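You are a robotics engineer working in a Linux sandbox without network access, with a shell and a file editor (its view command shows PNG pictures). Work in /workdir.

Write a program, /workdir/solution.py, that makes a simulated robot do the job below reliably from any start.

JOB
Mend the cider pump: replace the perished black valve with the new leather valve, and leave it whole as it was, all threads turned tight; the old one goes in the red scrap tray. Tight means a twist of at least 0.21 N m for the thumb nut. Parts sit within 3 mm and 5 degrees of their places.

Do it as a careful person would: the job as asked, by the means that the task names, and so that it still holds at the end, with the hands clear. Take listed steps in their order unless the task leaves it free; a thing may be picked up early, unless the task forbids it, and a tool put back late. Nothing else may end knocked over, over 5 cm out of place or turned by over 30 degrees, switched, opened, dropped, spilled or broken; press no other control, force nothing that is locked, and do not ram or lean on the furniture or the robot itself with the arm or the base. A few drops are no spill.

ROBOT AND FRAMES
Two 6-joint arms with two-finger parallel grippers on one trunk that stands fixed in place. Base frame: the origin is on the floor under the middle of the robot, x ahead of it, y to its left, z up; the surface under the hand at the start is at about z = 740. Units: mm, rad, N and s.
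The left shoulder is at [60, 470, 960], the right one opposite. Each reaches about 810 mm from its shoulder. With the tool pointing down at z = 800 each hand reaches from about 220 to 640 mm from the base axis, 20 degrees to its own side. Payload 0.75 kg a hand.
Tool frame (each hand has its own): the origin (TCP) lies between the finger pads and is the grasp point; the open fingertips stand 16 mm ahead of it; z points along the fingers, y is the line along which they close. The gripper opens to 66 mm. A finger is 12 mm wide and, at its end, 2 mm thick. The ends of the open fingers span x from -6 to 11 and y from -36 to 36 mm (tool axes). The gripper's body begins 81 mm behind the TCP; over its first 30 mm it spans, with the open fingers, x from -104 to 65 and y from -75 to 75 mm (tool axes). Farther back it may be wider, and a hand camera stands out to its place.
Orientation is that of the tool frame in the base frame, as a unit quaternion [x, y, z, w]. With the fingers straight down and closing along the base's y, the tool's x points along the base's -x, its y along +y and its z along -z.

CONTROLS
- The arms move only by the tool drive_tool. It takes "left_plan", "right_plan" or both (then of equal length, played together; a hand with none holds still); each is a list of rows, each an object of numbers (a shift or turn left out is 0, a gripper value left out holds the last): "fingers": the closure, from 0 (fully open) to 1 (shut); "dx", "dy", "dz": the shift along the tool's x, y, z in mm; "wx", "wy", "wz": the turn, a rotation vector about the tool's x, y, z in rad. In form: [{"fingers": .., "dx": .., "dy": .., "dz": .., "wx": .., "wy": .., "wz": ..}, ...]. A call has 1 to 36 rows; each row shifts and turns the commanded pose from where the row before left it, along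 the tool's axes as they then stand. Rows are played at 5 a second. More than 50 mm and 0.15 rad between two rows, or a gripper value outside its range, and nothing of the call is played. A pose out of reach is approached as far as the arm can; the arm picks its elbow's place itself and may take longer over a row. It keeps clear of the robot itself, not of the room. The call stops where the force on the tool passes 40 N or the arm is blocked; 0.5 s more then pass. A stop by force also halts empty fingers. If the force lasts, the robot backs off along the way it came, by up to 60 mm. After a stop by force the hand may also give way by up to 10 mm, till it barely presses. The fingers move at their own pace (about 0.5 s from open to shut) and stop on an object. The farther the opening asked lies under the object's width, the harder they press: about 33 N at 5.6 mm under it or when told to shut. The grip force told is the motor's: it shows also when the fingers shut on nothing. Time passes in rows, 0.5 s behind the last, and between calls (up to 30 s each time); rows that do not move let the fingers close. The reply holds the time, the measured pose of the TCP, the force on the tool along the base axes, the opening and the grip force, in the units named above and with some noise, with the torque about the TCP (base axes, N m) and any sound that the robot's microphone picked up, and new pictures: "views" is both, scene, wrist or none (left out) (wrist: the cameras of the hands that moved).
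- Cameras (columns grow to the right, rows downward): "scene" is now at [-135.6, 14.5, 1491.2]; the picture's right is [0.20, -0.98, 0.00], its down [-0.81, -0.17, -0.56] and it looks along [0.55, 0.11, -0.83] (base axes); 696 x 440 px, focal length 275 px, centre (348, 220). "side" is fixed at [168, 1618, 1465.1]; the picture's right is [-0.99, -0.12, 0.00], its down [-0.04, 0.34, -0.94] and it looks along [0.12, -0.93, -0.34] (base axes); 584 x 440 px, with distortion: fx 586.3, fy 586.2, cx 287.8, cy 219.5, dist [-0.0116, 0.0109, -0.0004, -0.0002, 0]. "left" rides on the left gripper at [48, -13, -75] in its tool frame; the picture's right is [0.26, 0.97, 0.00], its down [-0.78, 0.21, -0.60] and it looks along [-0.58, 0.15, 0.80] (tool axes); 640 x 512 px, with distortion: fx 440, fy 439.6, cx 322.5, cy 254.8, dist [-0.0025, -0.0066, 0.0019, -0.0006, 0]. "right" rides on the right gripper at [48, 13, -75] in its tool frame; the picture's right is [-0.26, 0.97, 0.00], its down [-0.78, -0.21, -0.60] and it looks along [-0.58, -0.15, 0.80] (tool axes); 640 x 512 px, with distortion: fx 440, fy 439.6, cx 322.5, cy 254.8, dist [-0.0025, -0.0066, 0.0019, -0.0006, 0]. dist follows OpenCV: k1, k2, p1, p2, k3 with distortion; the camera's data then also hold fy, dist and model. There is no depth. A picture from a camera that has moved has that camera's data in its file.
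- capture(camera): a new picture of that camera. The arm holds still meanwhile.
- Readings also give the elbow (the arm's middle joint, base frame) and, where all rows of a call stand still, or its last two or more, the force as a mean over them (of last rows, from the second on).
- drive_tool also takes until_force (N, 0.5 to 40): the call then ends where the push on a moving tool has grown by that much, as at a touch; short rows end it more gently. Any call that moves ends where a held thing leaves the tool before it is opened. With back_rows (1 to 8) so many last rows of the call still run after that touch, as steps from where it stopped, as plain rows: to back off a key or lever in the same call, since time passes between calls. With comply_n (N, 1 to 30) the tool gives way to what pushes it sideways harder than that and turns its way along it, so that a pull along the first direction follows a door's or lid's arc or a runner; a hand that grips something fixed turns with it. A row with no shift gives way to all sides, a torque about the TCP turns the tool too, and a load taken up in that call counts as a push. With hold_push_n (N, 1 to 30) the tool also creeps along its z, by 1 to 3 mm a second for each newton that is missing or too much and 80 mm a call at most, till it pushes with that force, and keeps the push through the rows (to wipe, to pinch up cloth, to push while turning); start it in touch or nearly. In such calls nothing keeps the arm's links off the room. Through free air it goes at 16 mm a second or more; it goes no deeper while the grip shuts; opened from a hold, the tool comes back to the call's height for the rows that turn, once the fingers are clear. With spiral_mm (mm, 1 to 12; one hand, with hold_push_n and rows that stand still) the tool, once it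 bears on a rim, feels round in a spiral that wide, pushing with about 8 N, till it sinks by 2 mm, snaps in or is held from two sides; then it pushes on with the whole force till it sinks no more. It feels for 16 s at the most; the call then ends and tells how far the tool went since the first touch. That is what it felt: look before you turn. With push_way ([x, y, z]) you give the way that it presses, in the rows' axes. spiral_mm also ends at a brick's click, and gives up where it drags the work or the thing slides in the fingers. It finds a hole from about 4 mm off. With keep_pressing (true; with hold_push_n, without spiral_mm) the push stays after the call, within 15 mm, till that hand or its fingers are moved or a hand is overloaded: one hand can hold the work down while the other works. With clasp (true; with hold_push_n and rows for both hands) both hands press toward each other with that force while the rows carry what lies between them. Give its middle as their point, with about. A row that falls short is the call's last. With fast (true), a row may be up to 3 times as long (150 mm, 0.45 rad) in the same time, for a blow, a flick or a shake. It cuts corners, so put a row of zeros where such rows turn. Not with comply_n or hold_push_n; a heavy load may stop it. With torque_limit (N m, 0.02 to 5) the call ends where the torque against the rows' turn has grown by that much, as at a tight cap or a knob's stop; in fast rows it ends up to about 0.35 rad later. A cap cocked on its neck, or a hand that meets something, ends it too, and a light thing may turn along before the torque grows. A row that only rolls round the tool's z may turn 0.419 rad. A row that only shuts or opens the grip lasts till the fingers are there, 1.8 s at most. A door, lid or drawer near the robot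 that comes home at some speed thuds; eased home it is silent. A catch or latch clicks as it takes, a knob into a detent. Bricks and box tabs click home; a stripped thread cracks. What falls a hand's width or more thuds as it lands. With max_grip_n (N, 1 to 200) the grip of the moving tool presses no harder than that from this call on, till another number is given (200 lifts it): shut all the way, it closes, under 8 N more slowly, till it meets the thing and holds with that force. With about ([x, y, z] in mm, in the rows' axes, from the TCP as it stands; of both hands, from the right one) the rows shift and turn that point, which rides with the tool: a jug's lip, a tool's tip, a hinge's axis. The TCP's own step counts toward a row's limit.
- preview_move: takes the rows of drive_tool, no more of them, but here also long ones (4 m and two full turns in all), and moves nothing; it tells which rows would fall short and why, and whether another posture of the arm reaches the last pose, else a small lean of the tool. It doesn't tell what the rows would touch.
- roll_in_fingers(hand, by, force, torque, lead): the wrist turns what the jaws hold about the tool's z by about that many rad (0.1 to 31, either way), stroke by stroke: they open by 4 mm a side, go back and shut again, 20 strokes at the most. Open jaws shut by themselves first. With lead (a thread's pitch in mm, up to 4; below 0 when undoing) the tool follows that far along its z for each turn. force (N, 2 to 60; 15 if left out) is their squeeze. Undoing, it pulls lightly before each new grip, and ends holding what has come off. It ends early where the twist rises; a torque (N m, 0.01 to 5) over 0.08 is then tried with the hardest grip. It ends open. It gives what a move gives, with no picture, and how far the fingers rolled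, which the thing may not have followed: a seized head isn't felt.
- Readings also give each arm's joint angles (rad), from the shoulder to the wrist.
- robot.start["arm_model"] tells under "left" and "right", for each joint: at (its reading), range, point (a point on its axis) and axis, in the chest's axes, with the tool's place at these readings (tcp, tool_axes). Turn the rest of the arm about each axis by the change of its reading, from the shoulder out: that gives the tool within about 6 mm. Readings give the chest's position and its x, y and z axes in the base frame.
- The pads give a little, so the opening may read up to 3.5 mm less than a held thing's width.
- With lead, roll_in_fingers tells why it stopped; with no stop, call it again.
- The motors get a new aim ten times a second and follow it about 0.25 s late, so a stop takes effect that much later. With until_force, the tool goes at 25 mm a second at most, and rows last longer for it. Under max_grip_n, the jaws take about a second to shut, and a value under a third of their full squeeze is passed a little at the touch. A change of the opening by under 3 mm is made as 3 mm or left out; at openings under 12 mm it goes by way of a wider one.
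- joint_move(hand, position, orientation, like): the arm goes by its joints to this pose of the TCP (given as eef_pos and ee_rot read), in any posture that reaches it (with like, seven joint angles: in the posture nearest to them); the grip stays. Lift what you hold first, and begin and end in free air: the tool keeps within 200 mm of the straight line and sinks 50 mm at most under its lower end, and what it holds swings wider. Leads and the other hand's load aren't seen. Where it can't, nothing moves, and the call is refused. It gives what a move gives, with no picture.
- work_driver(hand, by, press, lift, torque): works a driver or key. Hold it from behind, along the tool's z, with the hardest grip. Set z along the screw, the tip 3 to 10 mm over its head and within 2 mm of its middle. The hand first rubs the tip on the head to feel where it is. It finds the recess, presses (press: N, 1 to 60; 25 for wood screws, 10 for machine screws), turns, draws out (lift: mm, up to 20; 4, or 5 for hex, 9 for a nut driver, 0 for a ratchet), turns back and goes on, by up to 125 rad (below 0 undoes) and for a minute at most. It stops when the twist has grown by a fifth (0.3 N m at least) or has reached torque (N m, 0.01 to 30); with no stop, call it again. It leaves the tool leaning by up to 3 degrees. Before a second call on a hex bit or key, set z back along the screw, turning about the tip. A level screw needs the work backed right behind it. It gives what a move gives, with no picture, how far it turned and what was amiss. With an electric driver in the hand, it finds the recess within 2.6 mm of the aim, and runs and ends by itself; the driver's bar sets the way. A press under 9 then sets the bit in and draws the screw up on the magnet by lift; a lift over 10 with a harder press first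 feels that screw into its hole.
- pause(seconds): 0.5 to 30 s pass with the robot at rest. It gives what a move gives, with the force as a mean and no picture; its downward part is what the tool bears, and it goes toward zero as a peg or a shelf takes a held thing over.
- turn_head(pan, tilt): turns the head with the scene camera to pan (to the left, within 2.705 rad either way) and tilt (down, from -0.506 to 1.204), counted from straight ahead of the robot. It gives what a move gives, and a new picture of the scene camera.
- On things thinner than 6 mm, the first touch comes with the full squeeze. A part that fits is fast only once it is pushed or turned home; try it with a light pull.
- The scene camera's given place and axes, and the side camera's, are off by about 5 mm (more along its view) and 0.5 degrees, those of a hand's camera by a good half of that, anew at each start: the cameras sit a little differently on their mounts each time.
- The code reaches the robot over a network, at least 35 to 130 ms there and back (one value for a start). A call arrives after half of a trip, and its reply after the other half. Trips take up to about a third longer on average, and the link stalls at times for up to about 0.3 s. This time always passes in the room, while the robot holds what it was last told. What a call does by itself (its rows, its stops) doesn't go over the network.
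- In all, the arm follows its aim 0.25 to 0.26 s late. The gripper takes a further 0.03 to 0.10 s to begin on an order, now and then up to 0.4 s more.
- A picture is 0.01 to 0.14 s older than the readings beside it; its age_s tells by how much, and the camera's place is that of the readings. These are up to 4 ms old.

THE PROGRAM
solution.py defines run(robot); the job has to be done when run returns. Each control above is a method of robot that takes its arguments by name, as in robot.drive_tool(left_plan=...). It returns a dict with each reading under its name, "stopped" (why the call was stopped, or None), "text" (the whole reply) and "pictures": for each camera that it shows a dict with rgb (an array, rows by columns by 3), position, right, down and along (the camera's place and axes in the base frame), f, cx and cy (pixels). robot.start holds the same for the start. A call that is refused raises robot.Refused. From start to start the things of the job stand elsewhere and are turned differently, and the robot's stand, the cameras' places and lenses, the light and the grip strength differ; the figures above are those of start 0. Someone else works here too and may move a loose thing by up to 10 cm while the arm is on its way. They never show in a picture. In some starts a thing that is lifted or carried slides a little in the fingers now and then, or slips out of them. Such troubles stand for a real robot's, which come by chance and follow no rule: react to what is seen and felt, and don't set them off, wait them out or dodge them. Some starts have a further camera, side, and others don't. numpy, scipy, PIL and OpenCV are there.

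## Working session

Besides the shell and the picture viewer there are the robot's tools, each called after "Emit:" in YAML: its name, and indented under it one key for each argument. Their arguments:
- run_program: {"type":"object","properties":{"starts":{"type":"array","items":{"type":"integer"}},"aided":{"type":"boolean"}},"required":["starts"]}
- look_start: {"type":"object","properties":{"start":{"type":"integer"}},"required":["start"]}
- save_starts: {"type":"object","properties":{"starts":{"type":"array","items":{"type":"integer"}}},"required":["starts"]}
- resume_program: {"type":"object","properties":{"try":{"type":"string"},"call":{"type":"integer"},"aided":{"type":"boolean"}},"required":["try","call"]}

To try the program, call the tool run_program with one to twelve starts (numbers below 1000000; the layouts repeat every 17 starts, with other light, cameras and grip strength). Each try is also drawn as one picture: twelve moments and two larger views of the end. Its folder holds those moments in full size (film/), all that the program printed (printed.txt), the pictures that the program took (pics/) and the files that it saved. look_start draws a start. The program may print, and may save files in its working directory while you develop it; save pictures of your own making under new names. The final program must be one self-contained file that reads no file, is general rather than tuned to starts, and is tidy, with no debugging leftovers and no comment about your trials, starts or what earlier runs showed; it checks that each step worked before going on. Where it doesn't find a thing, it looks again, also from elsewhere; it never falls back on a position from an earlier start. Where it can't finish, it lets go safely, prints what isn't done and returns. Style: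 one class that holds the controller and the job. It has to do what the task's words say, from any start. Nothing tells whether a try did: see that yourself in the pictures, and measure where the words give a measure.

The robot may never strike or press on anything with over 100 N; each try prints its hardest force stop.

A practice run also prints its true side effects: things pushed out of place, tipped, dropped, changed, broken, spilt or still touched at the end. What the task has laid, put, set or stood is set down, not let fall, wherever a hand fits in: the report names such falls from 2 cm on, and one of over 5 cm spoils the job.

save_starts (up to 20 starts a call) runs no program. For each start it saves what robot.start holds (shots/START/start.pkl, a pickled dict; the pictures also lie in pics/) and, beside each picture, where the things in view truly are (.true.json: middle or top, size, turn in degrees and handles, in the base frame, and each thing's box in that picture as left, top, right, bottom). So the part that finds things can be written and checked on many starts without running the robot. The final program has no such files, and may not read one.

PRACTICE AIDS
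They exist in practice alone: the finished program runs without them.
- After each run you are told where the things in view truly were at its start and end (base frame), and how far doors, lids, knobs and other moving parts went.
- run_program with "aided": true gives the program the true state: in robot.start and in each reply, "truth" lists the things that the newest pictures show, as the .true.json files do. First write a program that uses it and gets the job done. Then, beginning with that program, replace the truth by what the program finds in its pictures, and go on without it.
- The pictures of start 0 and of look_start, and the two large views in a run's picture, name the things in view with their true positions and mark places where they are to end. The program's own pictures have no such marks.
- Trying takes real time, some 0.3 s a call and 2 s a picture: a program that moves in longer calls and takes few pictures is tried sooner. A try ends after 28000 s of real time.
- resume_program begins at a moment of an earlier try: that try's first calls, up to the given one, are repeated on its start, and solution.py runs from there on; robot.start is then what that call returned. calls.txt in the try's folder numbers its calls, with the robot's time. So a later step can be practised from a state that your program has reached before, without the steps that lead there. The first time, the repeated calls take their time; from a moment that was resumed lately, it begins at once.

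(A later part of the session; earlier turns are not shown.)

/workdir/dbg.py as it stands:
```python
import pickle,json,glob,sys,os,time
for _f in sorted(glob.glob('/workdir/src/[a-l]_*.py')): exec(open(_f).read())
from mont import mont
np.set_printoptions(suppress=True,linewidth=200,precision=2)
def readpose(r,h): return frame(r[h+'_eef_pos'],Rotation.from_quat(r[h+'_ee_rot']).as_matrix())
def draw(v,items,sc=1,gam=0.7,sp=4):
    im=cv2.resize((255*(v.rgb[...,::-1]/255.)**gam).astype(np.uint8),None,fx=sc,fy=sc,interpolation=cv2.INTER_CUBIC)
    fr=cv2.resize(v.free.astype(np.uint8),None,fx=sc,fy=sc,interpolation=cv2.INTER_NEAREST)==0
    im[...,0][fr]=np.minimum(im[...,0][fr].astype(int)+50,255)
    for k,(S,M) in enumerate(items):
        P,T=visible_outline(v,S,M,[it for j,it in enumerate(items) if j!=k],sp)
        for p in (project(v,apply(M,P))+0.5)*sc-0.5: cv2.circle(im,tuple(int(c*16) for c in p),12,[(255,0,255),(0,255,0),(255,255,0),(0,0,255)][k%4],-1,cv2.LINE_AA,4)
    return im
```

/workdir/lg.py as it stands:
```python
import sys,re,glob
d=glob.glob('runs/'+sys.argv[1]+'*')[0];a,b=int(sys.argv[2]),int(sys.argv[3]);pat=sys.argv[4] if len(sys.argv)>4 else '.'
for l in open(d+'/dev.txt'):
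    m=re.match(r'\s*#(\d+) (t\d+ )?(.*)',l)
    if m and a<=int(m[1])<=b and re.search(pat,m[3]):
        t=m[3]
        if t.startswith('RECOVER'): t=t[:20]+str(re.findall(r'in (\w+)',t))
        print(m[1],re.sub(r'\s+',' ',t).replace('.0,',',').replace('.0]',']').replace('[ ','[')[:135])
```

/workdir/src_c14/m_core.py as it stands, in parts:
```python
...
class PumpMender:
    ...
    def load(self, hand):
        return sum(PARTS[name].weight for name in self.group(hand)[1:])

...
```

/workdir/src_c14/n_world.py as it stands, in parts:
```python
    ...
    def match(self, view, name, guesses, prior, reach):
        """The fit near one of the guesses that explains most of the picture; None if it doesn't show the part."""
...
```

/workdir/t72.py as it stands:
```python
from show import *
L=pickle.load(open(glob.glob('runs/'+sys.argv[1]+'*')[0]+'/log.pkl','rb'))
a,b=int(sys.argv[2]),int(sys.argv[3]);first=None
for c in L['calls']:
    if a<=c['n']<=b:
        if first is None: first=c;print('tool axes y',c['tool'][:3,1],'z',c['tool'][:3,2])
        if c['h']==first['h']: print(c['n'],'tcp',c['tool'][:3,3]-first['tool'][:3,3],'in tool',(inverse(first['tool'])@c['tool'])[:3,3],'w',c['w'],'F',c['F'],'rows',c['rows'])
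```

View /workdir/runs/045_start222/film.png

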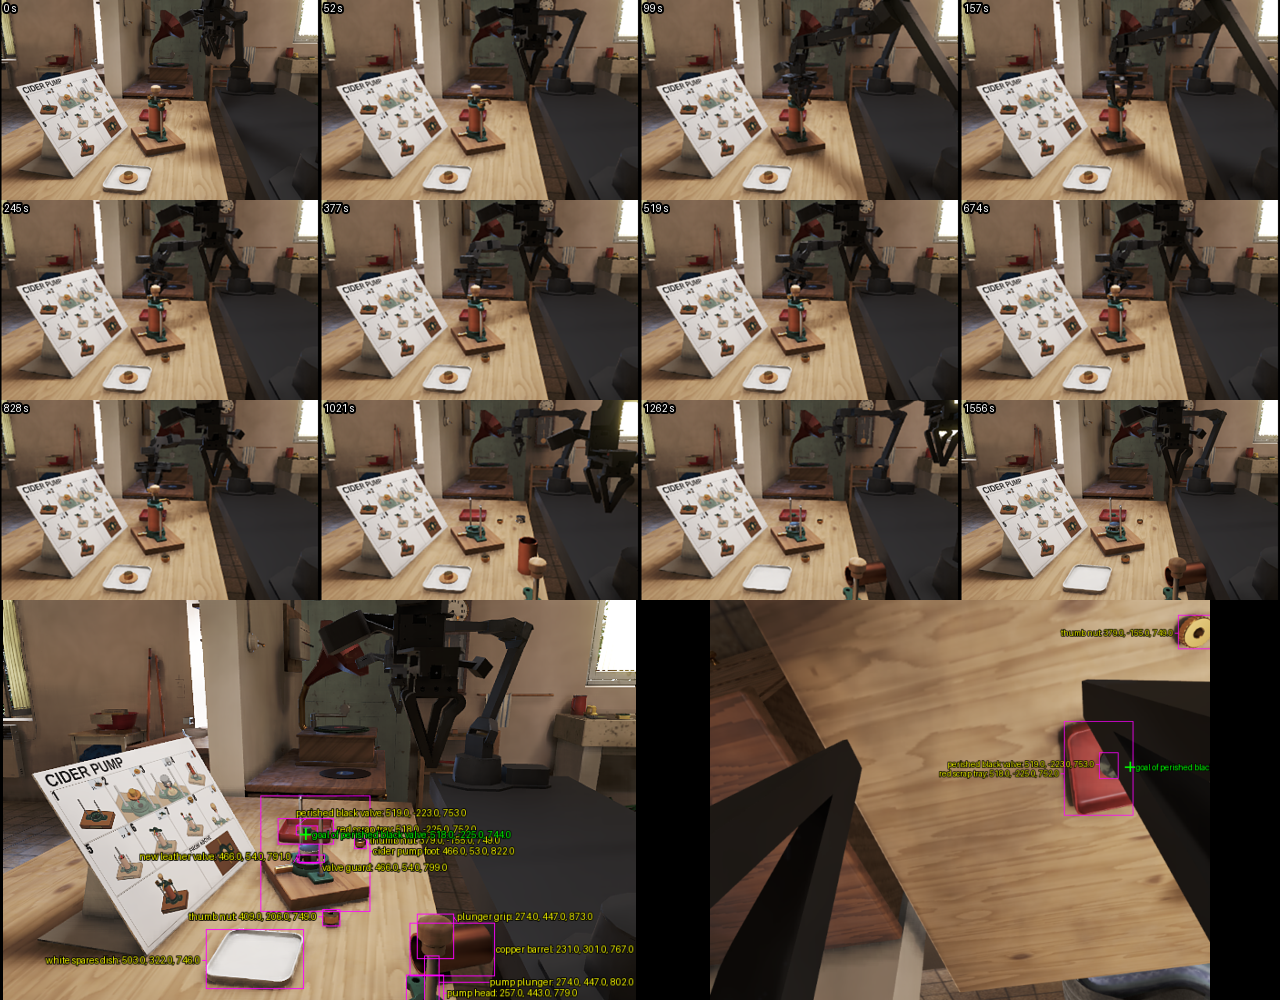

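```bash
cd /workdir; python3 show.py 045_start222 3 0.66 139 140 141 150 151 153; cat show.py | head -40
```

```text
# show.py RUN cols scale [idx...] : logged views with the fitted outlines
from dbg import *
sys.modules["__main__"].Record=Record
def views(run):
    L=pickle.load(open(glob.glob('/workdir/runs/'+run+'*')[0]+'/log.pkl','rb'));out=[]
    for e in L['log']:
        v=Record(**e);v.rgb=cv2.imdecode(v.jpg,1);v.tone=cv2.GaussianBlur(16*np.sqrt(v.rgb.astype(np.float32)),(0,0),0.7);v.clues=None
        v.free=np.zeros(v.rgb.shape[:2],bool);v.free[5:-5,5:-5]=True;mask_fingers(v,v.mount,v.width);out.append(v)
    return out
def marked(v,sc=1):
    if not v.fits: return draw(v,[],sc)
    v.pose=v.fits[-1][3]
    return draw(v,[(PARTS[n].solids if isinstance(al,bool) else al,v.pose@inverse(vp)@p) for n,al,p,vp,*_ in v.fits],sc,sp=7)
if __name__=='__main__':
    V=views(sys.argv[1]);idx=[int(a) for a in sys.argv[4:]] or range(len(V))
    mont([marked(V[i]) for i in idx],'v/m1.png',int(sys.argv[2]),float(sys.argv[3]),[f'{i} {V[i].h} {V[i].tag}' for i in idx])
```

View /workdir/v/m1.png

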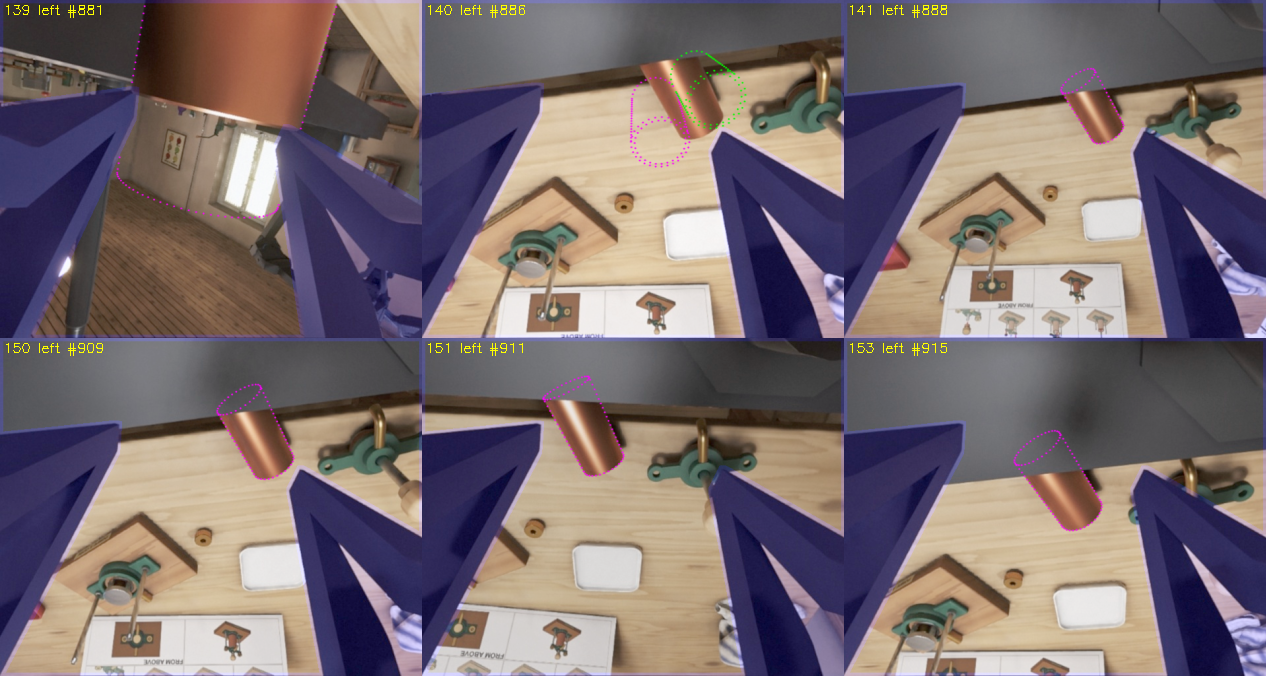

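```bash
cd /workdir; python3 t72.py 045_start222 876 886 | cut -c1-200; grep -A1 -h "slide to \(22\|42\|100\|32\|30\|20\) " runs/04[2345]*/dev.txt | grep -E "^ +#[0-9]+ t[0-9]+ v" | awk '{print}' | python3 -c "
import sys,re,collections
import numpy as np
D=collections.defaultdict(list)
for l in sys.stdin:
    m=re.search(r'v\d+ (.*?) (ok|BAD) q([\d.]+) c([\d.]+) n(\d+) d \[(.*?)\] tilt ([\d.]+)',l)
    if m and m[1]!='foot': D[m[1].split()[-1]].append((m[2]=='ok',float(m[3]),*map(float,m[6].split()),float(m[7])))
for k,v in D.items():
    v=np.array(v);print(k,len(v),'bad',int((v[:,0]==0).sum()),'q pct',np.percentile(v[:,1],[0,5,50]).round(2),'dz sorted',np.sort(v[:,4])[:8],np.sort(v[:,4])[-4:])
    for r in v:
        if r[0]==0 or r[1]<.7 and k=='barrel' or abs(r[4])>4: print('    ',r)
"
```

```text
tool axes y [ 0.68 -0.73  0.  ] z [-0.67 -0.62 -0.41]
876 tcp [0. 0. 0.] in tool [0. 0. 0.] w 66.0 F [1.1 0.1 2.1] rows 6
877 tcp [-0.1 -0.1  0.1] in tool [-0.15  0.01  0.09] w 66.0 F [-1.5  1.1 -0.1] rows 1
878 tcp [ 0.08 -0.41  0.23] in tool [-0.29  0.36  0.11] w 54.7 F [ 1.6 -0.8  0.2] rows 1
879 tcp [-1.09  0.57 11.29] in tool [-10.48  -1.13  -4.22] w 54.7 F [  1.5  -0.5 -10.2] rows 2
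880 tcp [ 0.13  0.   25.15] in tool [-22.93   0.17 -10.33] w 54.5 F [ 1.4 -1.  -7.9] rows 2
883 tcp [23.29 21.19 92.79] in tool [-71.95   0.69 -66.52] w 0.0 F [-5.4  1.2  1.1] rows 5
884 tcp [23.65 21.58 92.37] in tool [-71.35   0.65 -66.84] w 66.0 F [-4.5  1.2  0.6] rows 1
885 tcp [-125.35    8.7   163.74] in tool [-184.73  -91.33   11.56] w 66.0 F [-1.5  3.8 -2.8] rows 20
nut 178 bad 0 q pct [0.7  0.74 0.91] dz sorted [-2.5 -2.3 -2.3 -2.2 -2.1 -2.1 -2.  -2. ] [2.9 3.2 3.4 4.3]
     [ 1.    0.78 -1.3   0.8   4.3   0.6 ]
plunger 90 bad 0 q pct [0.69 0.75 0.86] dz sorted [-0.9 -0.4 -0.3 -0.3 -0.3 -0.3 -0.3 -0.1] [1.  1.  1.1 1.1]
barrel 95 bad 0 q pct [0.63 0.86 0.96] dz sorted [-2.5 -1.6 -0.8 -0.8 -0.8 -0.7 -0.6 -0.6] [0.9 1.  1.4 1.5]
     [ 1.    0.63 -1.4  -0.3   1.4   0.8 ]
guard 81 bad 0 q pct [0.76 0.82 0.91] dz sorted [-0.5 -0.4 -0.4 -0.4 -0.3 -0.3 -0.3 -0.3] [0.8 0.8 0.9 1. ]
valve 111 bad 3 q pct [0.39 0.62 0.83] dz sorted [-6.5 -4.4 -2.1 -1.7 -1.7 -1.7 -1.6 -1.6] [1.4 1.9 2.3 2.8]
     [ 0.    0.55 -0.   -0.    1.    2.2 ]
     [  0.     0.39  -4.6   -1.3   -6.5  179.8 ]
     [ 0.    0.81 -0.1   0.2   0.3   1.2 ]
     [ 1.    0.89  0.2  -0.   -4.4   0.6 ]
```

```bash
cd /workdir; python3 lg.py 045_start214 590 900 | grep -v "foot ok" | cut -c1-170 | head -150
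```

```text
591 slide to 56 x4: 50.5 aside [1.1 -0.7 -0.1] [0.2 0.9] F [2.5, 6.6, -4.9]
604 slide to -2 x13: 0.2 aside [0. 0.2 -0.1] [-2.7 -0.9] F [-0.9, -2.2, 3]
605 v100 head ok q0.75 c0.60 n235 d [359.5 -35.8 885.1] tilt 0.6 
605 rise -0.2
605 release plunger tilt 0.00
609 v101 head ok q0.78 c0.55 n233 d [359.2 -35.7 885.6] tilt 0.2 
609 rise -0.1
609 === STEP 11 second nut
609 turning True right span 1.1 lean 0.00
609 take second nut right lean 0.00 merit 1.03 to [361.7 -93.1 903. ]
611 went left [300. 380. 1060.] off [-0.5 0.1 -1.5] 5s
613 went right [446.5 -397.2 785.3] off [-0. -0.1 1.1] 5s
614 v102 second nut ok q0.77 c0.86 n120 d [0.4 -2. 6.1] tilt 0.9 
615 settle x0 [-0.5 -0.6 -0.3] [0.1 0.1 -0.1]
616 v103 second nut ok q0.84 c0.84 n127 d [-0.9 -0.8 1.9] tilt 0.3 
619 settle x2 [0.2 0.2 -1.5] [0.3 0.2 0.1]
621 clamp right second nut 25.0 33.5
625 slide to 22 x4: 24.2 aside [-0.2 0.5 0.1] [-0.7 -0.8] F [4.8, 1.4, -5.6]
626 v104 second nut ok q0.87 c0.84 n84 d [0.6 0.5 -0.8] tilt 0.9 
627 went right [362. -93.7 945.4] off [0.2 -0.7 -1. ] 4s
628 v105 second nut ok q0.93 c0.72 n87 d [0.4 -0.3 0.7] tilt 0.6 
629 v106 second nut ok q0.91 c0.74 n87 d [-0.2 -0.3 0.2] tilt 1.3 
631 settle x1 [-0. -0.1 -0.3] [0.1 0.2 -0.2]
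632 STOP stopped in row 2 (right hand): the force on the tool passed its limit at 40 N (the readings are from after the stop); the commande
635 slide to -5 x4: 0.5 aside [0.3 -0.7 -1.3] [0.6 0.5] F [2, 1, 7.7]
639 pull True 10.2 25.3
641 v107 second nut ok q0.91 c0.74 n88 d [-0.2 0.2 -10.8] tilt 1.5 
648 STOP stopped in row 2 (right hand): the held thing left the tool; the commanded pose is now the measured one
648 RECOVER second nut [['drive', 'notice_slips']
651 went right [234.8 -64.5 1027. ] off [-0.6 0.1 0.8] 4s
653 went right [267.2 -109.7 1074.2] off [0.7 -0. 1.5] 2s
654 v109 second nut ok q0.90 c0.71 n58 d [-4.9 -3.5 -0.2] tilt 0.0 
654 === STEP 12 first nut
654 turning True left span 1.1 lean 0.00
654 turning True right span 0.8 lean 0.04
654 take first nut left lean 0.00 merit 1.03 to [356.3 22.8 903. ]
656 went right [300. -380. 1060.] off [-0.9 1.9 -1.9] 3s
657 went left [447.4 159.6 789.3] off [-4.1 -3.2 -1.2] 4s
658 v110 first nut ok q0.71 c0.91 n121 d [-2.6 -0.2 -0.7] tilt 0.8 
659 settle x0 [0.2 -0.5 1.9] [0. -0. 0.3]
660 v111 first nut ok q0.73 c0.87 n132 d [-0.2 0. 1. ] tilt 0.6 
664 settle x3 [-0.2 -0.4 0.1] [0.2 0.1 0.3]
666 clamp left first nut 26.9 32.8
669 slide to 22 x3: 21.5 aside [0.1 -0.1 0.4] [0.6 0.4] F [5.5, -4.5, -4.2]
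670 v112 first nut ok q0.91 c0.88 n98 d [0.2 -0.2 1.4] tilt 0.7 
672 went left [356.6 22. 941.8] off [-1.1 -1.1 1.4] 5s
673 v113 first nut ok q0.87 c0.78 n96 d [-0.4 -0.2 0.4] tilt 0.3 
674 v114 first nut ok q0.88 c0.78 n96 d [-0. 0.2 -0. ] tilt 0.8 
679 settle x4 [0.1 0.4 0.8] [-0.5 -0.2 0.1]
683 slide to -5 x4: -1.3 aside [0.2 0.3 0. ] [-0.3 -0.1] F [-3.7, 6.9, 6.5]
686 pull False 0.1 26.9
688 === STEP 13 first nut
688 turning False left span 1.2 lean 0.00
690 went left [357.1 22.3 954.1] off [0.3 -0.4 -0.5] 3s
691 v115 first nut ok q0.89 c0.88 n117 d [0.3 -0.5 -0.9] tilt 0.0 
693 settle x1 [0.3 -0.2 -0.6] [-0.1 -0.1 0.4]
694 v116 first nut ok q0.93 c0.90 n128 d [0.2 0.4 0.3] tilt 0.1 
695 settle x0 [0.3 -0.1 -1.3] [-0. -0.2 0.1]
697 clamp left first nut 25.6 32.2
712 v117 first nut ok q0.89 c0.75 n147 d [0.1 -0.6 -0.7] tilt 0.0 
713 settle x0 [0. 0.1 -1.5] [0. 0.1 0. ]
715 clamp left first nut 26.9 32.7
730 v118 first nut ok q0.93 c0.78 n145 d [0.2 -0.4 -0.5] tilt 0.1 
733 settle x2 [0. 0.4 -0.3] [-0.1 -0.1 0.1]
735 clamp left first nut 25.3 33.8
750 v119 first nut ok q0.94 c0.79 n147 d [0.1 -0.3 -0.6] tilt 0.1 
755 settle x4 [0.4 0.5 -0.4] [0.2 -0.1 -0. ]
757 clamp left first nut 26.9 32.9
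762 === STEP 14 second nut
762 turning False right span 1.2 lean 0.00
764 went left [300. 380. 1060.] off [0.5 0.8 -1.5] 5s
765 went right [367. -90.3 954.4] off [1.7 -1. -0.2] 6s
766 v120 second nut ok q0.86 c0.81 n100 d [-4.6 -3.5 0. ] tilt 0.0 
767 settle x0 [-0.4 0.2 -0.5] [0.2 0.1 -0.1]
768 v121 second nut ok q0.91 c0.77 n107 d [-4.5 -3.5 -0.1] tilt 0.0 
777 settle x8 [-3.5 2.8 0.7] [-0.5 -0.8 0.8]
786 settle x8 [-2.9 2.5 -0.1] [-0.1 -0.5 0.6]
787 clamp right second nut 24.6 33.3
802 v122 second nut ok q0.89 c0.80 n121 d [-4.2 -3.6 -0.2] tilt 0.1 
811 settle x8 [-5.8 5.1 -1.1] [0.6 0.3 1.3]
820 settle x8 [-5.2 4.4 -0.8] [0.2 -0.4 1.1]
820 RECOVER second nut [['recentre', 'centre']
823 went right [236.1 -66. 1027. ] off [-11.6 3.4 -0.2] 5s
825 went right [269.1 -110.9 1072.6] off [-3.4 1.6 -1.5] 2s
826 v124 second nut ok q0.90 c0.75 n58 d [-4.9 -4. -0.3] tilt 0.0 
826 turning False right span 1.2 lean 0.00
828 went right [368.7 -91.2 952.7] off [-2.2 2. -1.1] 5s
829 v125 second nut ok q0.87 c0.81 n117 d [-4.6 -4. 0.1] tilt 0.0 
831 settle x1 [0.1 -1. 0.5] [0.1 0.2 -0.4]
832 v126 second nut ok q0.89 c0.78 n104 d [-4.7 -3.8 -0.2] tilt 0.0 
841 settle x8 [-0.3 -1.4 -14.4] [-0. 1.3 -0.1]
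850 settle x8 [-0.6 -1.4 -14.5] [-0.6 1.1 -0.1]
850 RECOVER second nut [['approach', 'centre']
853 went right [237.8 -65.4 1027. ] off [-3.5 0.8 -5.1] 5s
855 went right [271.5 -110.1 1072.6] off [-0.4 0.3 -0.4] 2s
856 v128 second nut ok q0.88 c0.74 n58 d [-4.7 -4.1 -0.3] tilt 0.0 
856 turning False right span 1.2 lean 0.00
858 went right [370.7 -90.6 952.7] off [-1.8 1.4 -2.8] 5s
859 v129 second nut ok q0.91 c0.78 n111 d [-4.6 -4.2 0.3] tilt 0.0 
860 settle x0 [1.5 0.2 1.9] [-0.1 -0.2 -0.3]
861 v130 second nut ok q0.91 c0.78 n112 d [-4.7 -4.1 -0.3] tilt 0.0 
870 settle x8 [-3.3 2.4 -0.3] [-0. -0.2 0.6]
879 settle x8 [-2.9 2.2 -0.7] [0. -0. 0.6]
880 clamp right second nut 24.3 33.0
895 v131 second nut ok q0.87 c0.79 n125 d [-4.3 -3.3 -0.3] tilt 0.0 
```

```bash
cd /workdir; python3 t72.py 045_start214 627 650 | cut -c1-200; python3 t64.py 045_start214 "second nut" 105 106 107 108 109 120; cat t64.py | head -20; grep -n "STOP" runs/045_start2*/dev.txt | grep -v torque | cut -c1-200
```

```text
tool axes y [-0.84 -0.54  0.01] z [-0.   -0.01 -1.  ]
627 tcp [0. 0. 0.] in tool [0. 0. 0.] w 25.0 F [-6.4 -6.3 -2.4] rows 12
630 tcp [ -1.74   0.89 -15.69] in tool [-1.76  0.9  15.69] w 25.0 F [-0.9 -1.5  1.3] rows 4
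631 tcp [ -0.46   1.22 -15.57] in tool [-1.34 -0.36 15.56] w 25.0 F [ 0.4  1.4 -2. ] rows 2
632 tcp [ -1.02   0.59 -19.25] in tool [-1.13  0.44 19.24] w 25.0 F [-2.2 -1.9 -1.4] rows 2
633 tcp [ -0.94   0.57 -19.29] in tool [-1.07  0.38 19.29] w 25.0 F [ -8.4 -10.   -0.8] rows 2
634 tcp [ -0.74   0.72 -19.35] in tool [-1.09  0.13 19.34] w 25.0 F [-12.8 -13.4   0.5] rows 2
635 tcp [ -0.76   0.73 -19.36] in tool [-1.1   0.15 19.36] w 25.0 F [2.  1.  7.7] rows 2
636 tcp [ -1.23   0.72 -19.31] in tool [-1.35  0.54 19.3 ] w 25.3 F [ 4.7  7.8 -3.6] rows 12
637 tcp [ -2.49   2.11 -15.05] in tool [-3.19  0.87 15.04] w 25.3 F [ -8.   -7.6 -24.9] rows 2
638 tcp [ -2.93   1.52 -12.38] in tool [-2.92  1.57 12.38] w 25.3 F [ -7.7  -7.1 -24.3] rows 2
639 tcp [-2.68  1.34 -9.13] in tool [-2.62  1.48  9.13] w 25.3 F [ -7.6  -6.9 -24.3] rows 2
640 tcp [-1.98  0.57 -7.81] in tool [-1.58  1.31  7.81] w 25.0 F [ -6.   -5.3 -24.7] rows 12
642 tcp [-1.3  -0.53 -9.26] in tool [-0.3   1.33  9.26] w 25.0 F [ 4.7  5.7 -8.8] rows 3
643 tcp [-1.03 -0.55 -9.11] in tool [-0.14  1.11  9.11] w 25.0 F [  1.8   1.5 -14.6] rows 2
644 tcp [-0.55 -0.54 -8.71] in tool [0.12 0.71 8.72] w 25.0 F [  1.4   1.2 -17.8] rows 2
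645 tcp [-0.49 -0.35 -8.47] in tool [-0.01  0.55  8.47] w 25.0 F [  1.4   2.  -19.9] rows 2
646 tcp [-0.31 -0.06 -8.42] in tool [-0.15  0.25  8.42] w 25.0 F [  4.3   4.4 -19.9] rows 2
647 tcp [-0.32  0.04 -8.23] in tool [-0.25  0.2   8.23] w 25.0 F [  3.8   4.1 -20.2] rows 2
649 tcp [ 5.02  2.91 64.56] in tool [  0.56  -5.46 -64.58] w 0.0 F [ 1.1  1.2 -3.7] rows 5
650 tcp [ 5.41  2.23 67.75] in tool [  1.35  -5.41 -67.78] w 65.9 F [ 1.2  1.9 -2.8] rows 1
from show import *
def crop(v,name,sc=2.4,sz=260):
    f=[f for f in v.fits if f[0]==name][-1]
    v.pose=f[3];c=project(v,apply(f[2],(0,0,PARTS[name].top/2)))
    a=draw(v,[],sc);b=marked(v,sc)
    x0,y0=[int(np.clip(c[i]-sz/2,0,v.rgb.shape[1-i]-sz)*sc) for i in(0,1)];n=int(sz*sc)
    return b[y0:y0+n,x0:x0+n][::-1,::-1].copy()
if __name__=='__main__':
    V=views(sys.argv[1]);idx=list(map(int,sys.argv[3:]))
    mont([crop(V[i],sys.argv[2]) for i in idx],'v/m1.png',3,1.0,[str(i) for i in idx])
runs/045_start212/dev.txt:645:  #1098 STOP stopped in row 1 (left hand): the held thing left the tool; the commanded pose is now the measured one
runs/045_start214/dev.txt:394:  #632 STOP stopped in row 2 (right hand): the force on the tool passed its limit at 40 N (the readings are from after the stop); the commande
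runs/045_start214/dev.txt:399:  #648 STOP stopped in row 2 (right hand): the held thing left the tool; the commanded pose is now the measured one
runs/045_start215/dev.txt:156:  #338 STOP stopped in row 1 (right hand): the held thing left the tool; the commanded pose is now the measured one
runs/045_start221/dev.txt:58:  #121 STOP stopped in row 1 (left hand): the held thing left the tool; the commanded pose is now the measured one
runs/045_start222/dev.txt:539:  #882 STOP stopped in row 5 (left hand): the held thing left the tool; the commanded pose is now the measured one
runs/045_start223/dev.txt:390:  #625 STOP stopped in row 2 (right hand): the force on the tool passed its limit at 40 N (the readings are from after the stop); the commandeTraceback (most recent call last):
  File "/workdir/t64.py", line 10, in <module>
    mont([crop(V[i],sys.argv[2]) for i in idx],'v/m1.png',3,1.0,[str(i) for i in idx])
          ~~~~^^^^^^^^^^^^^^^^^^
  File "/workdir/t64.py", line 3, in crop
    f=[f for f in v.fits if f[0]==name][-1]
      ~~~~~~~~~~~~~~~~~~~~~~~~~~~~~~~~~^^^^
IndexError: list index out of range
```

View /workdir/v/m1.png

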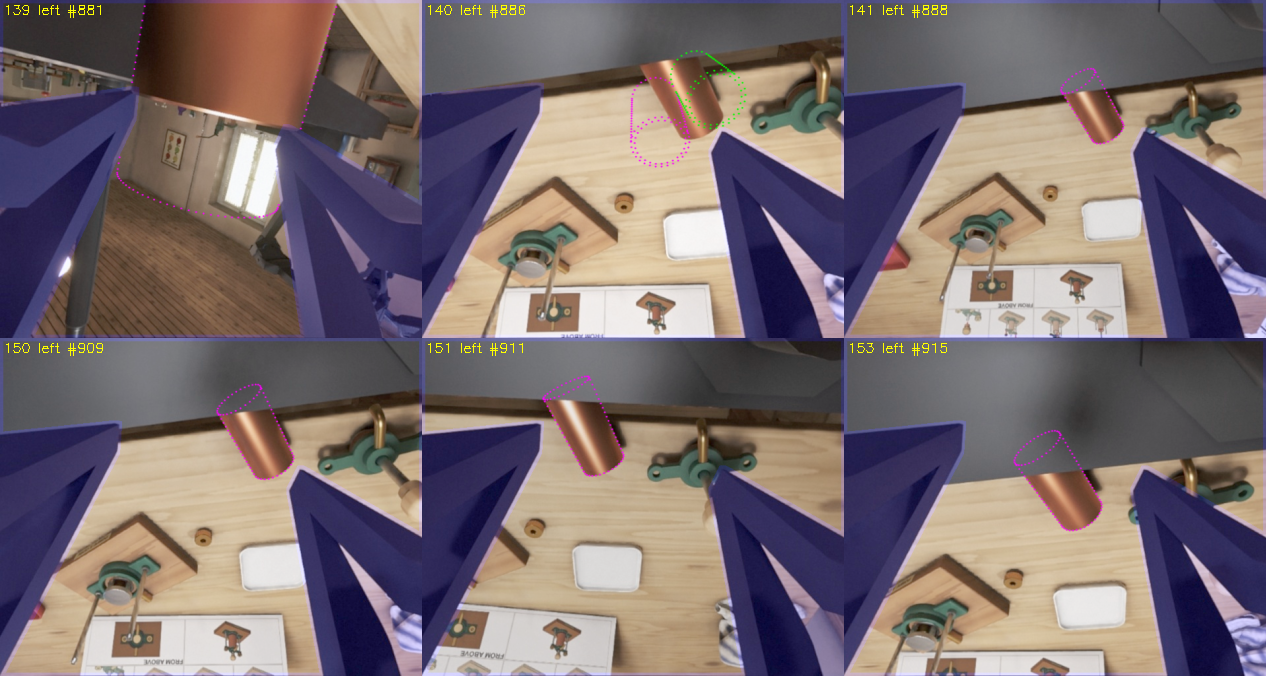

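```bash
cd /workdir; cat > t76.py <<'EOF'
from show import *
import gc,re
for r in sorted(glob.glob('runs/04[45]_*')):
    L=pickle.load(open(r+'/log.pkl','rb'));C={c['n']:c for c in L['calls']};step=0
    for l in open(r+'/dev.txt'):
        m=re.search(r'=== STEP (\d+)',l)
        if m: step=int(m[1])
        m=re.match(r'\s+#(\d+) t\d+ pull (\w+) (\S+)',l)
        if m:
            n=int(m[1]);last=n-(m[2]=='False');k=last
            while k-1 in C and C[k-1]['rows']==2 and not C[k-1]['fing'] and last-k<3: k-=1
            if k-1 not in C: continue
            z=[C[j]['tool'][2,3] for j in range(k-1,last+1)]
            print(r[-3:],step,n,m[2],'F0 %.0f'%C[k-1]['F'][2],'F',[int(round(C[j]['F'][2])) for j in range(k,last+1)],'dz',np.diff(z).round(1))
    del L,C;gc.collect()
EOF
python3 t76.py > o0.txt; grep -c . o0.txt; grep True o0.txt | cut -c1-100 | head -60; echo; grep False o0.txt | cut -c1-100 | head -75
```

```text
120
200 1 117 True F0 -3 F [-5, -4] dz [5.5 6.6]
200 2 227 True F0 3 F [-4] dz [9.6]
201 1 113 True F0 0 F [-4, -4] dz [5.6 3.8]
201 2 258 True F0 5 F [-4] dz [8.9]
202 1 117 True F0 0 F [-4, -4] dz [5.8 5.1]
202 2 232 True F0 5 F [-4, -2] dz [5.9 6.5]
203 1 111 True F0 -1 F [-4] dz [7.8]
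203 2 222 True F0 -0 F [-4, -2] dz [5.6 7.5]
205 1 119 True F0 1 F [-4, -3, -4] dz [2.7 3.  1.6]
205 2 651 True F0 6 F [-4, -5] dz [2.5 6.3]
206 1 119 True F0 0 F [-5, -4, -4] dz [2.9 3.3 6. ]
206 2 238 True F0 3 F [-4] dz [8.5]
207 1 108 True F0 1 F [-4, -3] dz [6.1 8.6]
207 2 222 True F0 0 F [-5, -4] dz [4.7 4.8]
207 11 697 True F0 3 F [-4] dz [7.1]
207 11 716 True F0 1 F [-3] dz [9.6]
207 11 728 True F0 2 F [-3] dz [11.9]
207 11 749 True F0 1 F [-3] dz [10.3]
207 11 767 True F0 3 F [-3] dz [9.]
208 1 115 True F0 -0 F [-4, -4] dz [5.  4.3]
208 2 240 True F0 1 F [-3, -3] dz [2.5 5.6]
209 1 107 True F0 1 F [-3, -4] dz [5.5 4.1]
209 2 240 True F0 0 F [-4, -3] dz [5.8 3.7]
210 1 113 True F0 1 F [-3, -4] dz [4.3 4.1]
210 2 259 True F0 5 F [-4] dz [14.]
211 1 116 True F0 0 F [-3] dz [7.6]
211 2 238 True F0 -2 F [-3, -4] dz [6.4 5.1]
212 1 119 True F0 -0 F [-4, -4] dz [5.3 3.7]
212 2 549 True F0 0 F [-4, 0] dz [6.1 6.5]
213 1 107 True F0 -1 F [-4, -4] dz [4.5 4.2]
213 2 224 True F0 0 F [-3, -4] dz [6.4 3. ]
214 1 120 True F0 2 F [-3] dz [9.2]
214 2 229 True F0 0 F [-5, -4] dz [5.2 3.2]
214 11 639 True F0 -4 F [-25, -24, -24] dz [4.3 2.7 3.2]
215 1 116 True F0 -0 F [-4, -4, -4] dz [3.4 3.2 3.8]
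215 2 233 True F0 1 F [-3, -3] dz [5. 4.]
216 1 142 True F0 1 F [-4] dz [8.9]
216 2 265 True F0 1 F [-3, 1] dz [5.9 6.3]
217 1 112 True F0 -0 F [-5] dz [9.6]
217 2 218 True F0 1 F [-4, -2] dz [6.9 3.8]
218 1 116 True F0 1 F [-4, -3] dz [6.2 6. ]
218 2 272 True F0 2 F [-4] dz [9.2]
219 1 112 True F0 1 F [-4, -4] dz [6.1 5.3]
219 2 229 True F0 0 F [-1] dz [8.8]
220 1 111 True F0 0 F [-5, -4] dz [5.3 6.8]
220 2 231 True F0 -1 F [-4] dz [8.7]
221 1 115 True F0 -0 F [-4, -4, -4] dz [2.4 1.4 4.7]
221 2 250 True F0 0 F [-4, -2, -2] dz [2.6 2.1 4.1]
222 1 124 True F0 4 F [-3, -4] dz [5.2 4.6]
222 2 538 True F0 0 F [0] dz [7.2]
222 2 601 True F0 -3 F [-1, -3] dz [4.1 4.2]
223 1 117 True F0 0 F [-3] dz [11.2]
223 2 239 True F0 -1 F [-4] dz [10.7]

200 11 615 False F0 -5 F [-21] dz [0.3]
200 12 654 False F0 10 F [-12] dz [0.1]
201 11 764 False F0 -11 F [-2] dz [0.2]
201 12 798 False F0 1 F [-19] dz [0.3]
202 11 661 False F0 2 F [-19] dz [0.2]
202 12 692 False F0 1 F [-21] dz [0.1]
203 11 612 False F0 2 F [-21, -15] dz [1.8 0. ]
203 12 699 False F0 -2 F [-19] dz [0.1]
205 2 548 False F0 -0 F [-13] dz [0.1]
205 2 556 False F0 2 F [-10] dz [0.2]
205 2 572 False F0 3 F [-4] dz [-0.1]
205 2 581 False F0 1 F [-9] dz [-0.]
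205 2 590 False F0 1 F [-2] dz [-0.3]
205 2 600 False F0 1 F [-8] dz [-0.1]
205 2 608 False F0 0 F [-4] dz [-0.2]
205 2 616 False F0 -0 F [-5] dz [-0.2]
205 2 625 False F0 0 F [-10] dz [-0.1]
205 2 634 False F0 0 F [-14] dz [0.9]
205 2 643 False F0 1 F [-4] dz [0.5]
205 11 1040 False F0 4 F [-16] dz [0.]
205 12 1069 False F0 1 F [-21] dz [0.1]
206 11 621 False F0 1 F [-11] dz [0.1]
206 12 664 False F0 4 F [-21] dz [0.3]
207 11 780 False F0 0 F [-17, -21] dz [1.6 0.5]
207 12 818 False F0 -7 F [-21] dz [1.]
208 11 676 False F0 2 F [-19] dz [0.5]
208 12 722 False F0 4 F [-14] dz [0.3]
209 11 672 False F0 5 F [-21, -21] dz [ 1.2 -0.2]
209 12 705 False F0 -2 F [-21] dz [0.]
210 11 1259 False F0 1 F [-21] dz [0.8]
210 12 1290 False F0 2 F [-18] dz [0.2]
211 11 625 False F0 1 F [-20] dz [0.2]
211 12 655 False F0 1 F [-21] dz [0.2]
212 2 488 False F0 -0 F [-16] dz [0.1]
212 2 497 False F0 1 F [-9] dz [-0.]
212 2 506 False F0 -0 F [-19] dz [0.]
212 2 514 False F0 -0 F [-15] dz [0.2]
212 2 523 False F0 0 F [-7] dz [-0.2]
212 2 539 False F0 0 F [-8] dz [-0.2]
212 11 1080 False F0 -9 F [-20] dz [0.1]
212 12 1133 False F0 -4 F [-20] dz [0.3]
213 11 711 False F0 3 F [-20] dz [0.8]
213 12 740 False F0 3 F [-17] dz [0.2]
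214 12 686 False F0 3 F [-13] dz [0.2]
215 11 641 False F0 4 F [-21, -20] dz [1.4 0.2]
215 12 671 False F0 0 F [-20] dz [0.2]
216 2 261 False F0 0 F [-3] dz [0.7]
216 11 663 False F0 -0 F [-16] dz [0.6]
216 12 699 False F0 6 F [-19] dz [1.]
217 11 591 False F0 -6 F [-6] dz [0.]
217 12 626 False F0 2 F [-22] dz [0.2]
218 11 689 False F0 2 F [-21] dz [0.4]
218 12 727 False F0 3 F [-20] dz [0.3]
219 11 653 False F0 3 F [-18] dz [0.1]
219 12 682 False F0 2 F [-21] dz [0.1]
220 11 627 False F0 -4 F [-21] dz [-0.]
220 12 656 False F0 3 F [-19] dz [0.2]
221 11 639 False F0 5 F [-12] dz [0.2]
221 12 671 False F0 3 F [-17] dz [0.2]
222 2 507 False F0 1 F [-13] dz [0.2]
222 2 515 False F0 2 F [-5] dz [-0.3]
222 2 523 False F0 1 F [-4] dz [-0.3]
222 2 531 False F0 -0 F [-12] dz [0.]
222 2 583 False F0 0 F [-4] dz [-0.2]
222 2 593 False F0 0 F [-12] dz [0.1]
223 11 636 False F0 -7 F [-20, -26, -26, -27] dz [2.4 1.5 1.3 0.5]
223 12 665 False F0 2 F [-19] dz [0.5]
```

```bash
cd /workdir; for a in "045_start215 328 345" "045_start221 113 128" "045_start212 1088 1105" "045_start222 534 552"; do echo "--- $a"; python3 lg.py $a | grep -v "foot ok" | cut -c1-150; done; grep -h -B4 "left the tool" runs/04[24]*/dev.txt | cut -c1-150
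```

```text
--- 045_start215 328 345
328 v40 guard ok q0.87 c1.00 n321 d [0.1 0.1 -0.1] tilt 0.2 
332 settle x3 [0.2 0.9 0. ] [-0. 0.7 -0.5]
334 clamp right guard 43.5 32.9
338 STOP stopped in row 1 (right hand): the held thing left the tool; the commanded pose is now the measured one
338 RECOVER guard ['luti['drive', 'notice_slips']
340 went right [300. -380. 1060.] off [1.3 0.5 -0.8] 4s
341 went left [267.7 115.5 1027.2] off [-0.4 -0.6 0.9] 3s
343 went left [293.8 109.2 962.8] off [0.3 0.6 -0.7] 2s
344 v42 guard ok q0.88 c1.00 n139 d [0.1 0.4 0.1] tilt 0.0 
345 went left [159.1 325.7 997.6] off [0.7 -0.6 2.8] 4s
--- 045_start221 113 128
115 pull True 8.5 26.8
117 slide to 20 x2: 19.1 aside [0.1 -0.1 -0.1] [1.2 -0.8] F [2.4, -2.9, -3.1]
118 v14 first nut ok q0.91 c0.78 n95 d [-0.1 -1. -1.4] tilt 0.5 
119 went left [445. 240.5 792.9] off [-0.5 -2.8 4.3] 4s
120 v15 first nut BAD q0.40 c0.66 n101 d [-2. 2.7 -12.6] tilt 0.4 
121 STOP stopped in row 1 (left hand): the held thing left the tool; the commanded pose is now the measured one
121 RECOVER first nut ['['drive', 'notice_slips']
124 went left [342.2 237.6 912.5] off [0.7 -1.7 1.6] 3s
125 v16 first nut ok q0.83 c0.54 n55 d [445.4 238.8 739.7] tilt 0.3 
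125 discover first nut 180 True tilt 0.00
126 went left [371.9 224.9 808.2] off [1.3 1.5 3.5] 8s
127 v17 first nut ok q0.76 c0.57 n91 d [445.8 238.7 740. ] tilt 0.9 
127 discover first nut 40 True tilt 0.00
127 === STEP 2 second nut
127 turning False right span 1.1 lean 0.00
--- 045_start212 1088 1105
1088 v166 first nut ok q0.78 c0.92 n119 d [0.2 0.4 -1.1] tilt 0.5 
1090 settle x1 [0.9 -0.5 0.4] [-0.3 -0.1 0. ]
1092 clamp left first nut 25.0 33.0
1095 slide to 22 x3: 22.2 aside [-0.1 -0.1 -0.2] [0.3 -0.5] F [5.4, -2.1, -4.1]
1096 v167 first nut ok q0.83 c0.85 n84 d [1.6 -0.4 -0.3] tilt 0.4 
1098 STOP stopped in row 1 (left hand): the held thing left the tool; the commanded pose is now the measured one
1098 RECOVER first nut ['['drive', 'notice_slips']
1101 went left [313.3 237.7 907.3] off [1.5 0.8 -0.5] 2s
1102 v168 first nut ok q0.83 c0.81 n58 d [406.6 234.7 741.6] tilt 0.4 
1102 discover first nut 180 True tilt 0.00
1103 went left [338.8 220.5 807.1] off [0.7 -1. 0.1] 9s
1104 v169 first nut ok q0.84 c0.73 n92 d [407.2 234.4 740.7] tilt 2.5 
1104 discover first nut 40 True tilt 0.00
1104 turning True left span 1.1 lean 0.00
1104 take first nut left lean 0.00 merit 1.03 to [401.3 122. 903. ]
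--- 045_start222 534 552
534 settle x0 [-0.3 -0.5 -0.8] [0.1 0.1 -0.2]
536 clamp right second nut 26.2 33.1
538 pull True 7.2 26.2
543 slide to 20 x5: -3.0 aside [1.6 -1. 3.3] [-1.3 5.2] F [1.8, -1.4, -1]
543 slide to -4 x0: -3.0 aside [1.6 -1. 3.3] [-1.3 5.2] F [1.8, -1.4, -1]
543 release second nut tilt 0.02
546 RECOVER second nut [['unscrew', 'lift']
549 went right [300. -380. 1060.] off [-1. 1.7 3. ] 4s
550 went left [348.3 64.7 1023.1] off [-1.1 0. -0.5] 3s
  #1122 t1666 settle x0 [0.4 1.2 0.1] [ 0.2 -0.3 -0.1]
  #1123 t1666 v155 first nut ok q0.96 c0.78 n120 d [ 0.2 -0.2  0.7] tilt 0.1 err [ 0.4  1.  -1.3] true [441.0, 283.0, 749.0] yaw 152 tilt 0
  #1125 t1669 settle x1 [ 0.5 -0.1 -0.6] [ 0.  -0.3 -0. ]
  #1127 t1671 clamp left first nut 25.1 33.5
  #1130 STOP stopped in row 1 (left hand): the held thing left the tool; the commanded pose is now the measured one
--
  #1652 t2304 v227 foot ok q0.74 c0.57 n424 d [ 0.5 -0.4  0.5] tilt 0.2 
  #1652 t2304 v227 second nut ok q0.78 c0.56 n160 d [-0.6 -1.3 -0.3] tilt 0.1 err [-1.  -1.9  0.7] true [489.0, -1.0, 904.0] yaw -114 tilt 0
  #1661 t2314 settle x8 [ 0.4 -0.6 -1.5] [-0.5  0.2  0.1]
  #1663 t2316 clamp right second nut 25.3 33.0
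  #1669 STOP stopped in row 3 (right hand): the held thing left the tool; the commanded pose is now the measured one
--
  #398 t639 settle x2 [ 0.4  0.1 -0.9] [-0.2 -0.1 -0.1]
  #400 t641 clamp right old valve 24.3 32.9
  #405 t646 slide to 32 x5: 33.0 aside [-0.2  0.3 -0.2] [-0.6 -1.1] F [-3.7, -7.7, -1.6]
  #406 t646 v51 old valve ok q0.67 c0.99 n185 d [ 2.6  1.2 -2.1] tilt 1.1 err [ 0.8  0.1 -0.9] true [374.0, 69.0, 824.0] yaw -59 tilt 0
  #408 STOP stopped in row 13 (right hand): the held thing left the tool; the commanded pose is now the measured one
--
  #117 t211 slide to 20 x2: 21.8 aside [0.5 0.5 0.2] [-0.3  0.2] F [4.1, -5.0, -2.7]
  #118 t211 v14 first nut ok q0.93 c0.55 n94 d [ 0.2 -1.2 -1.4] tilt 1.2 err [ 1.  -2.4 -1. ] true [415.0, 116.0, 942.0] yaw 83 tilt 1
  #120 t216 went left [444.7 241.6 795.7] off [-0.8  0.9  0.5] 6s
  #121 t216 v15 first nut BAD q0.34 c0.48 n95 d [ -0.9   2.5 -10.9] tilt 0.3 err [ 1.7  1.5 21.6] true [444.0, 251.0, 749.0] yaw 96 tilt 0
  #122 STOP stopped in row 1 (left hand): the held thing left the tool; the commanded pose is now the measured one
--
  #794 t1114 settle x4 [-0.4  1.   0.2] [0.2 0.  0.1]
  #796 t1115 clamp right second nut 25.2 33.2
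  #799 t1118 slide to 22 x3: 22.6 aside [-0.1  0.  -0.3] [0.2 0. ] F [4.2, 4.9, -4.0]
  #800 t1118 v120 second nut ok q0.78 c0.71 n85 d [-0.3  0.5 -0.9] tilt 0.4 err [-0.5 -0.4  0.9] true [284.0, -6.0, 771.0] yaw 128 tilt 0
  #801 STOP stopped in row 4 (right hand): the held thing left the tool; the commanded pose is now the measured one
--
  #296 t504 clamp right barrel 55.1 32.4
  #301 t510 slide to 42 x5: 41.4 aside [-0.8  0.4 -0.2] [-0.3 -1.5] F [-0.2, 0.4, -3.7]
  #302 t510 v34 barrel ok q1.00 c0.79 n95 d [-0.5 -0.3 -0.1] tilt 0.8 err [ 0.4 -1.1 -0.7] true [307.0, 71.0, 878.0] yaw -130 tilt 1
  #304 SOUND heard: thud
  #304 STOP stopped in row 13 (right hand): the held thing left the tool; the commanded pose is now the measured one
--
  #286 t477 settle x2 [ 0.4  0.8 -1. ] [ 0.3 -0.1  0.1]
  #288 t479 clamp right barrel 55.6 32.8
  #293 t484 slide to 42 x5: 41.2 aside [-0.5  0.4 -0.2] [-0.6 -0.2] F [0.9, 4.9, -10.8]
  #294 t484 v34 barrel ok q1.00 c0.87 n102 d [-0.4  0.3 -0.5] tilt 1.1 
  #296 STOP stopped in row 25 (right hand): the held thing left the tool; the commanded pose is now the measured one
--
  #622 t982 settle x1 [ 0.2  0.3 -0.2] [-0.1 -0.2  0.1]
  #624 t983 clamp left first nut 26.7 33.4
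  #626 t985 slide to 22 x2: 21.6 aside [ 0.1  0.2 -0.3] [-0.4  0.4] F [2.9, -1.0, -4.9]
  #627 t985 v102 first nut ok q0.79 c0.66 n89 d [-0.   0.3  2.9] tilt 0.4 
  #628 STOP stopped in row 4 (left hand): the held thing left the tool; the commanded pose is now the measured one
```

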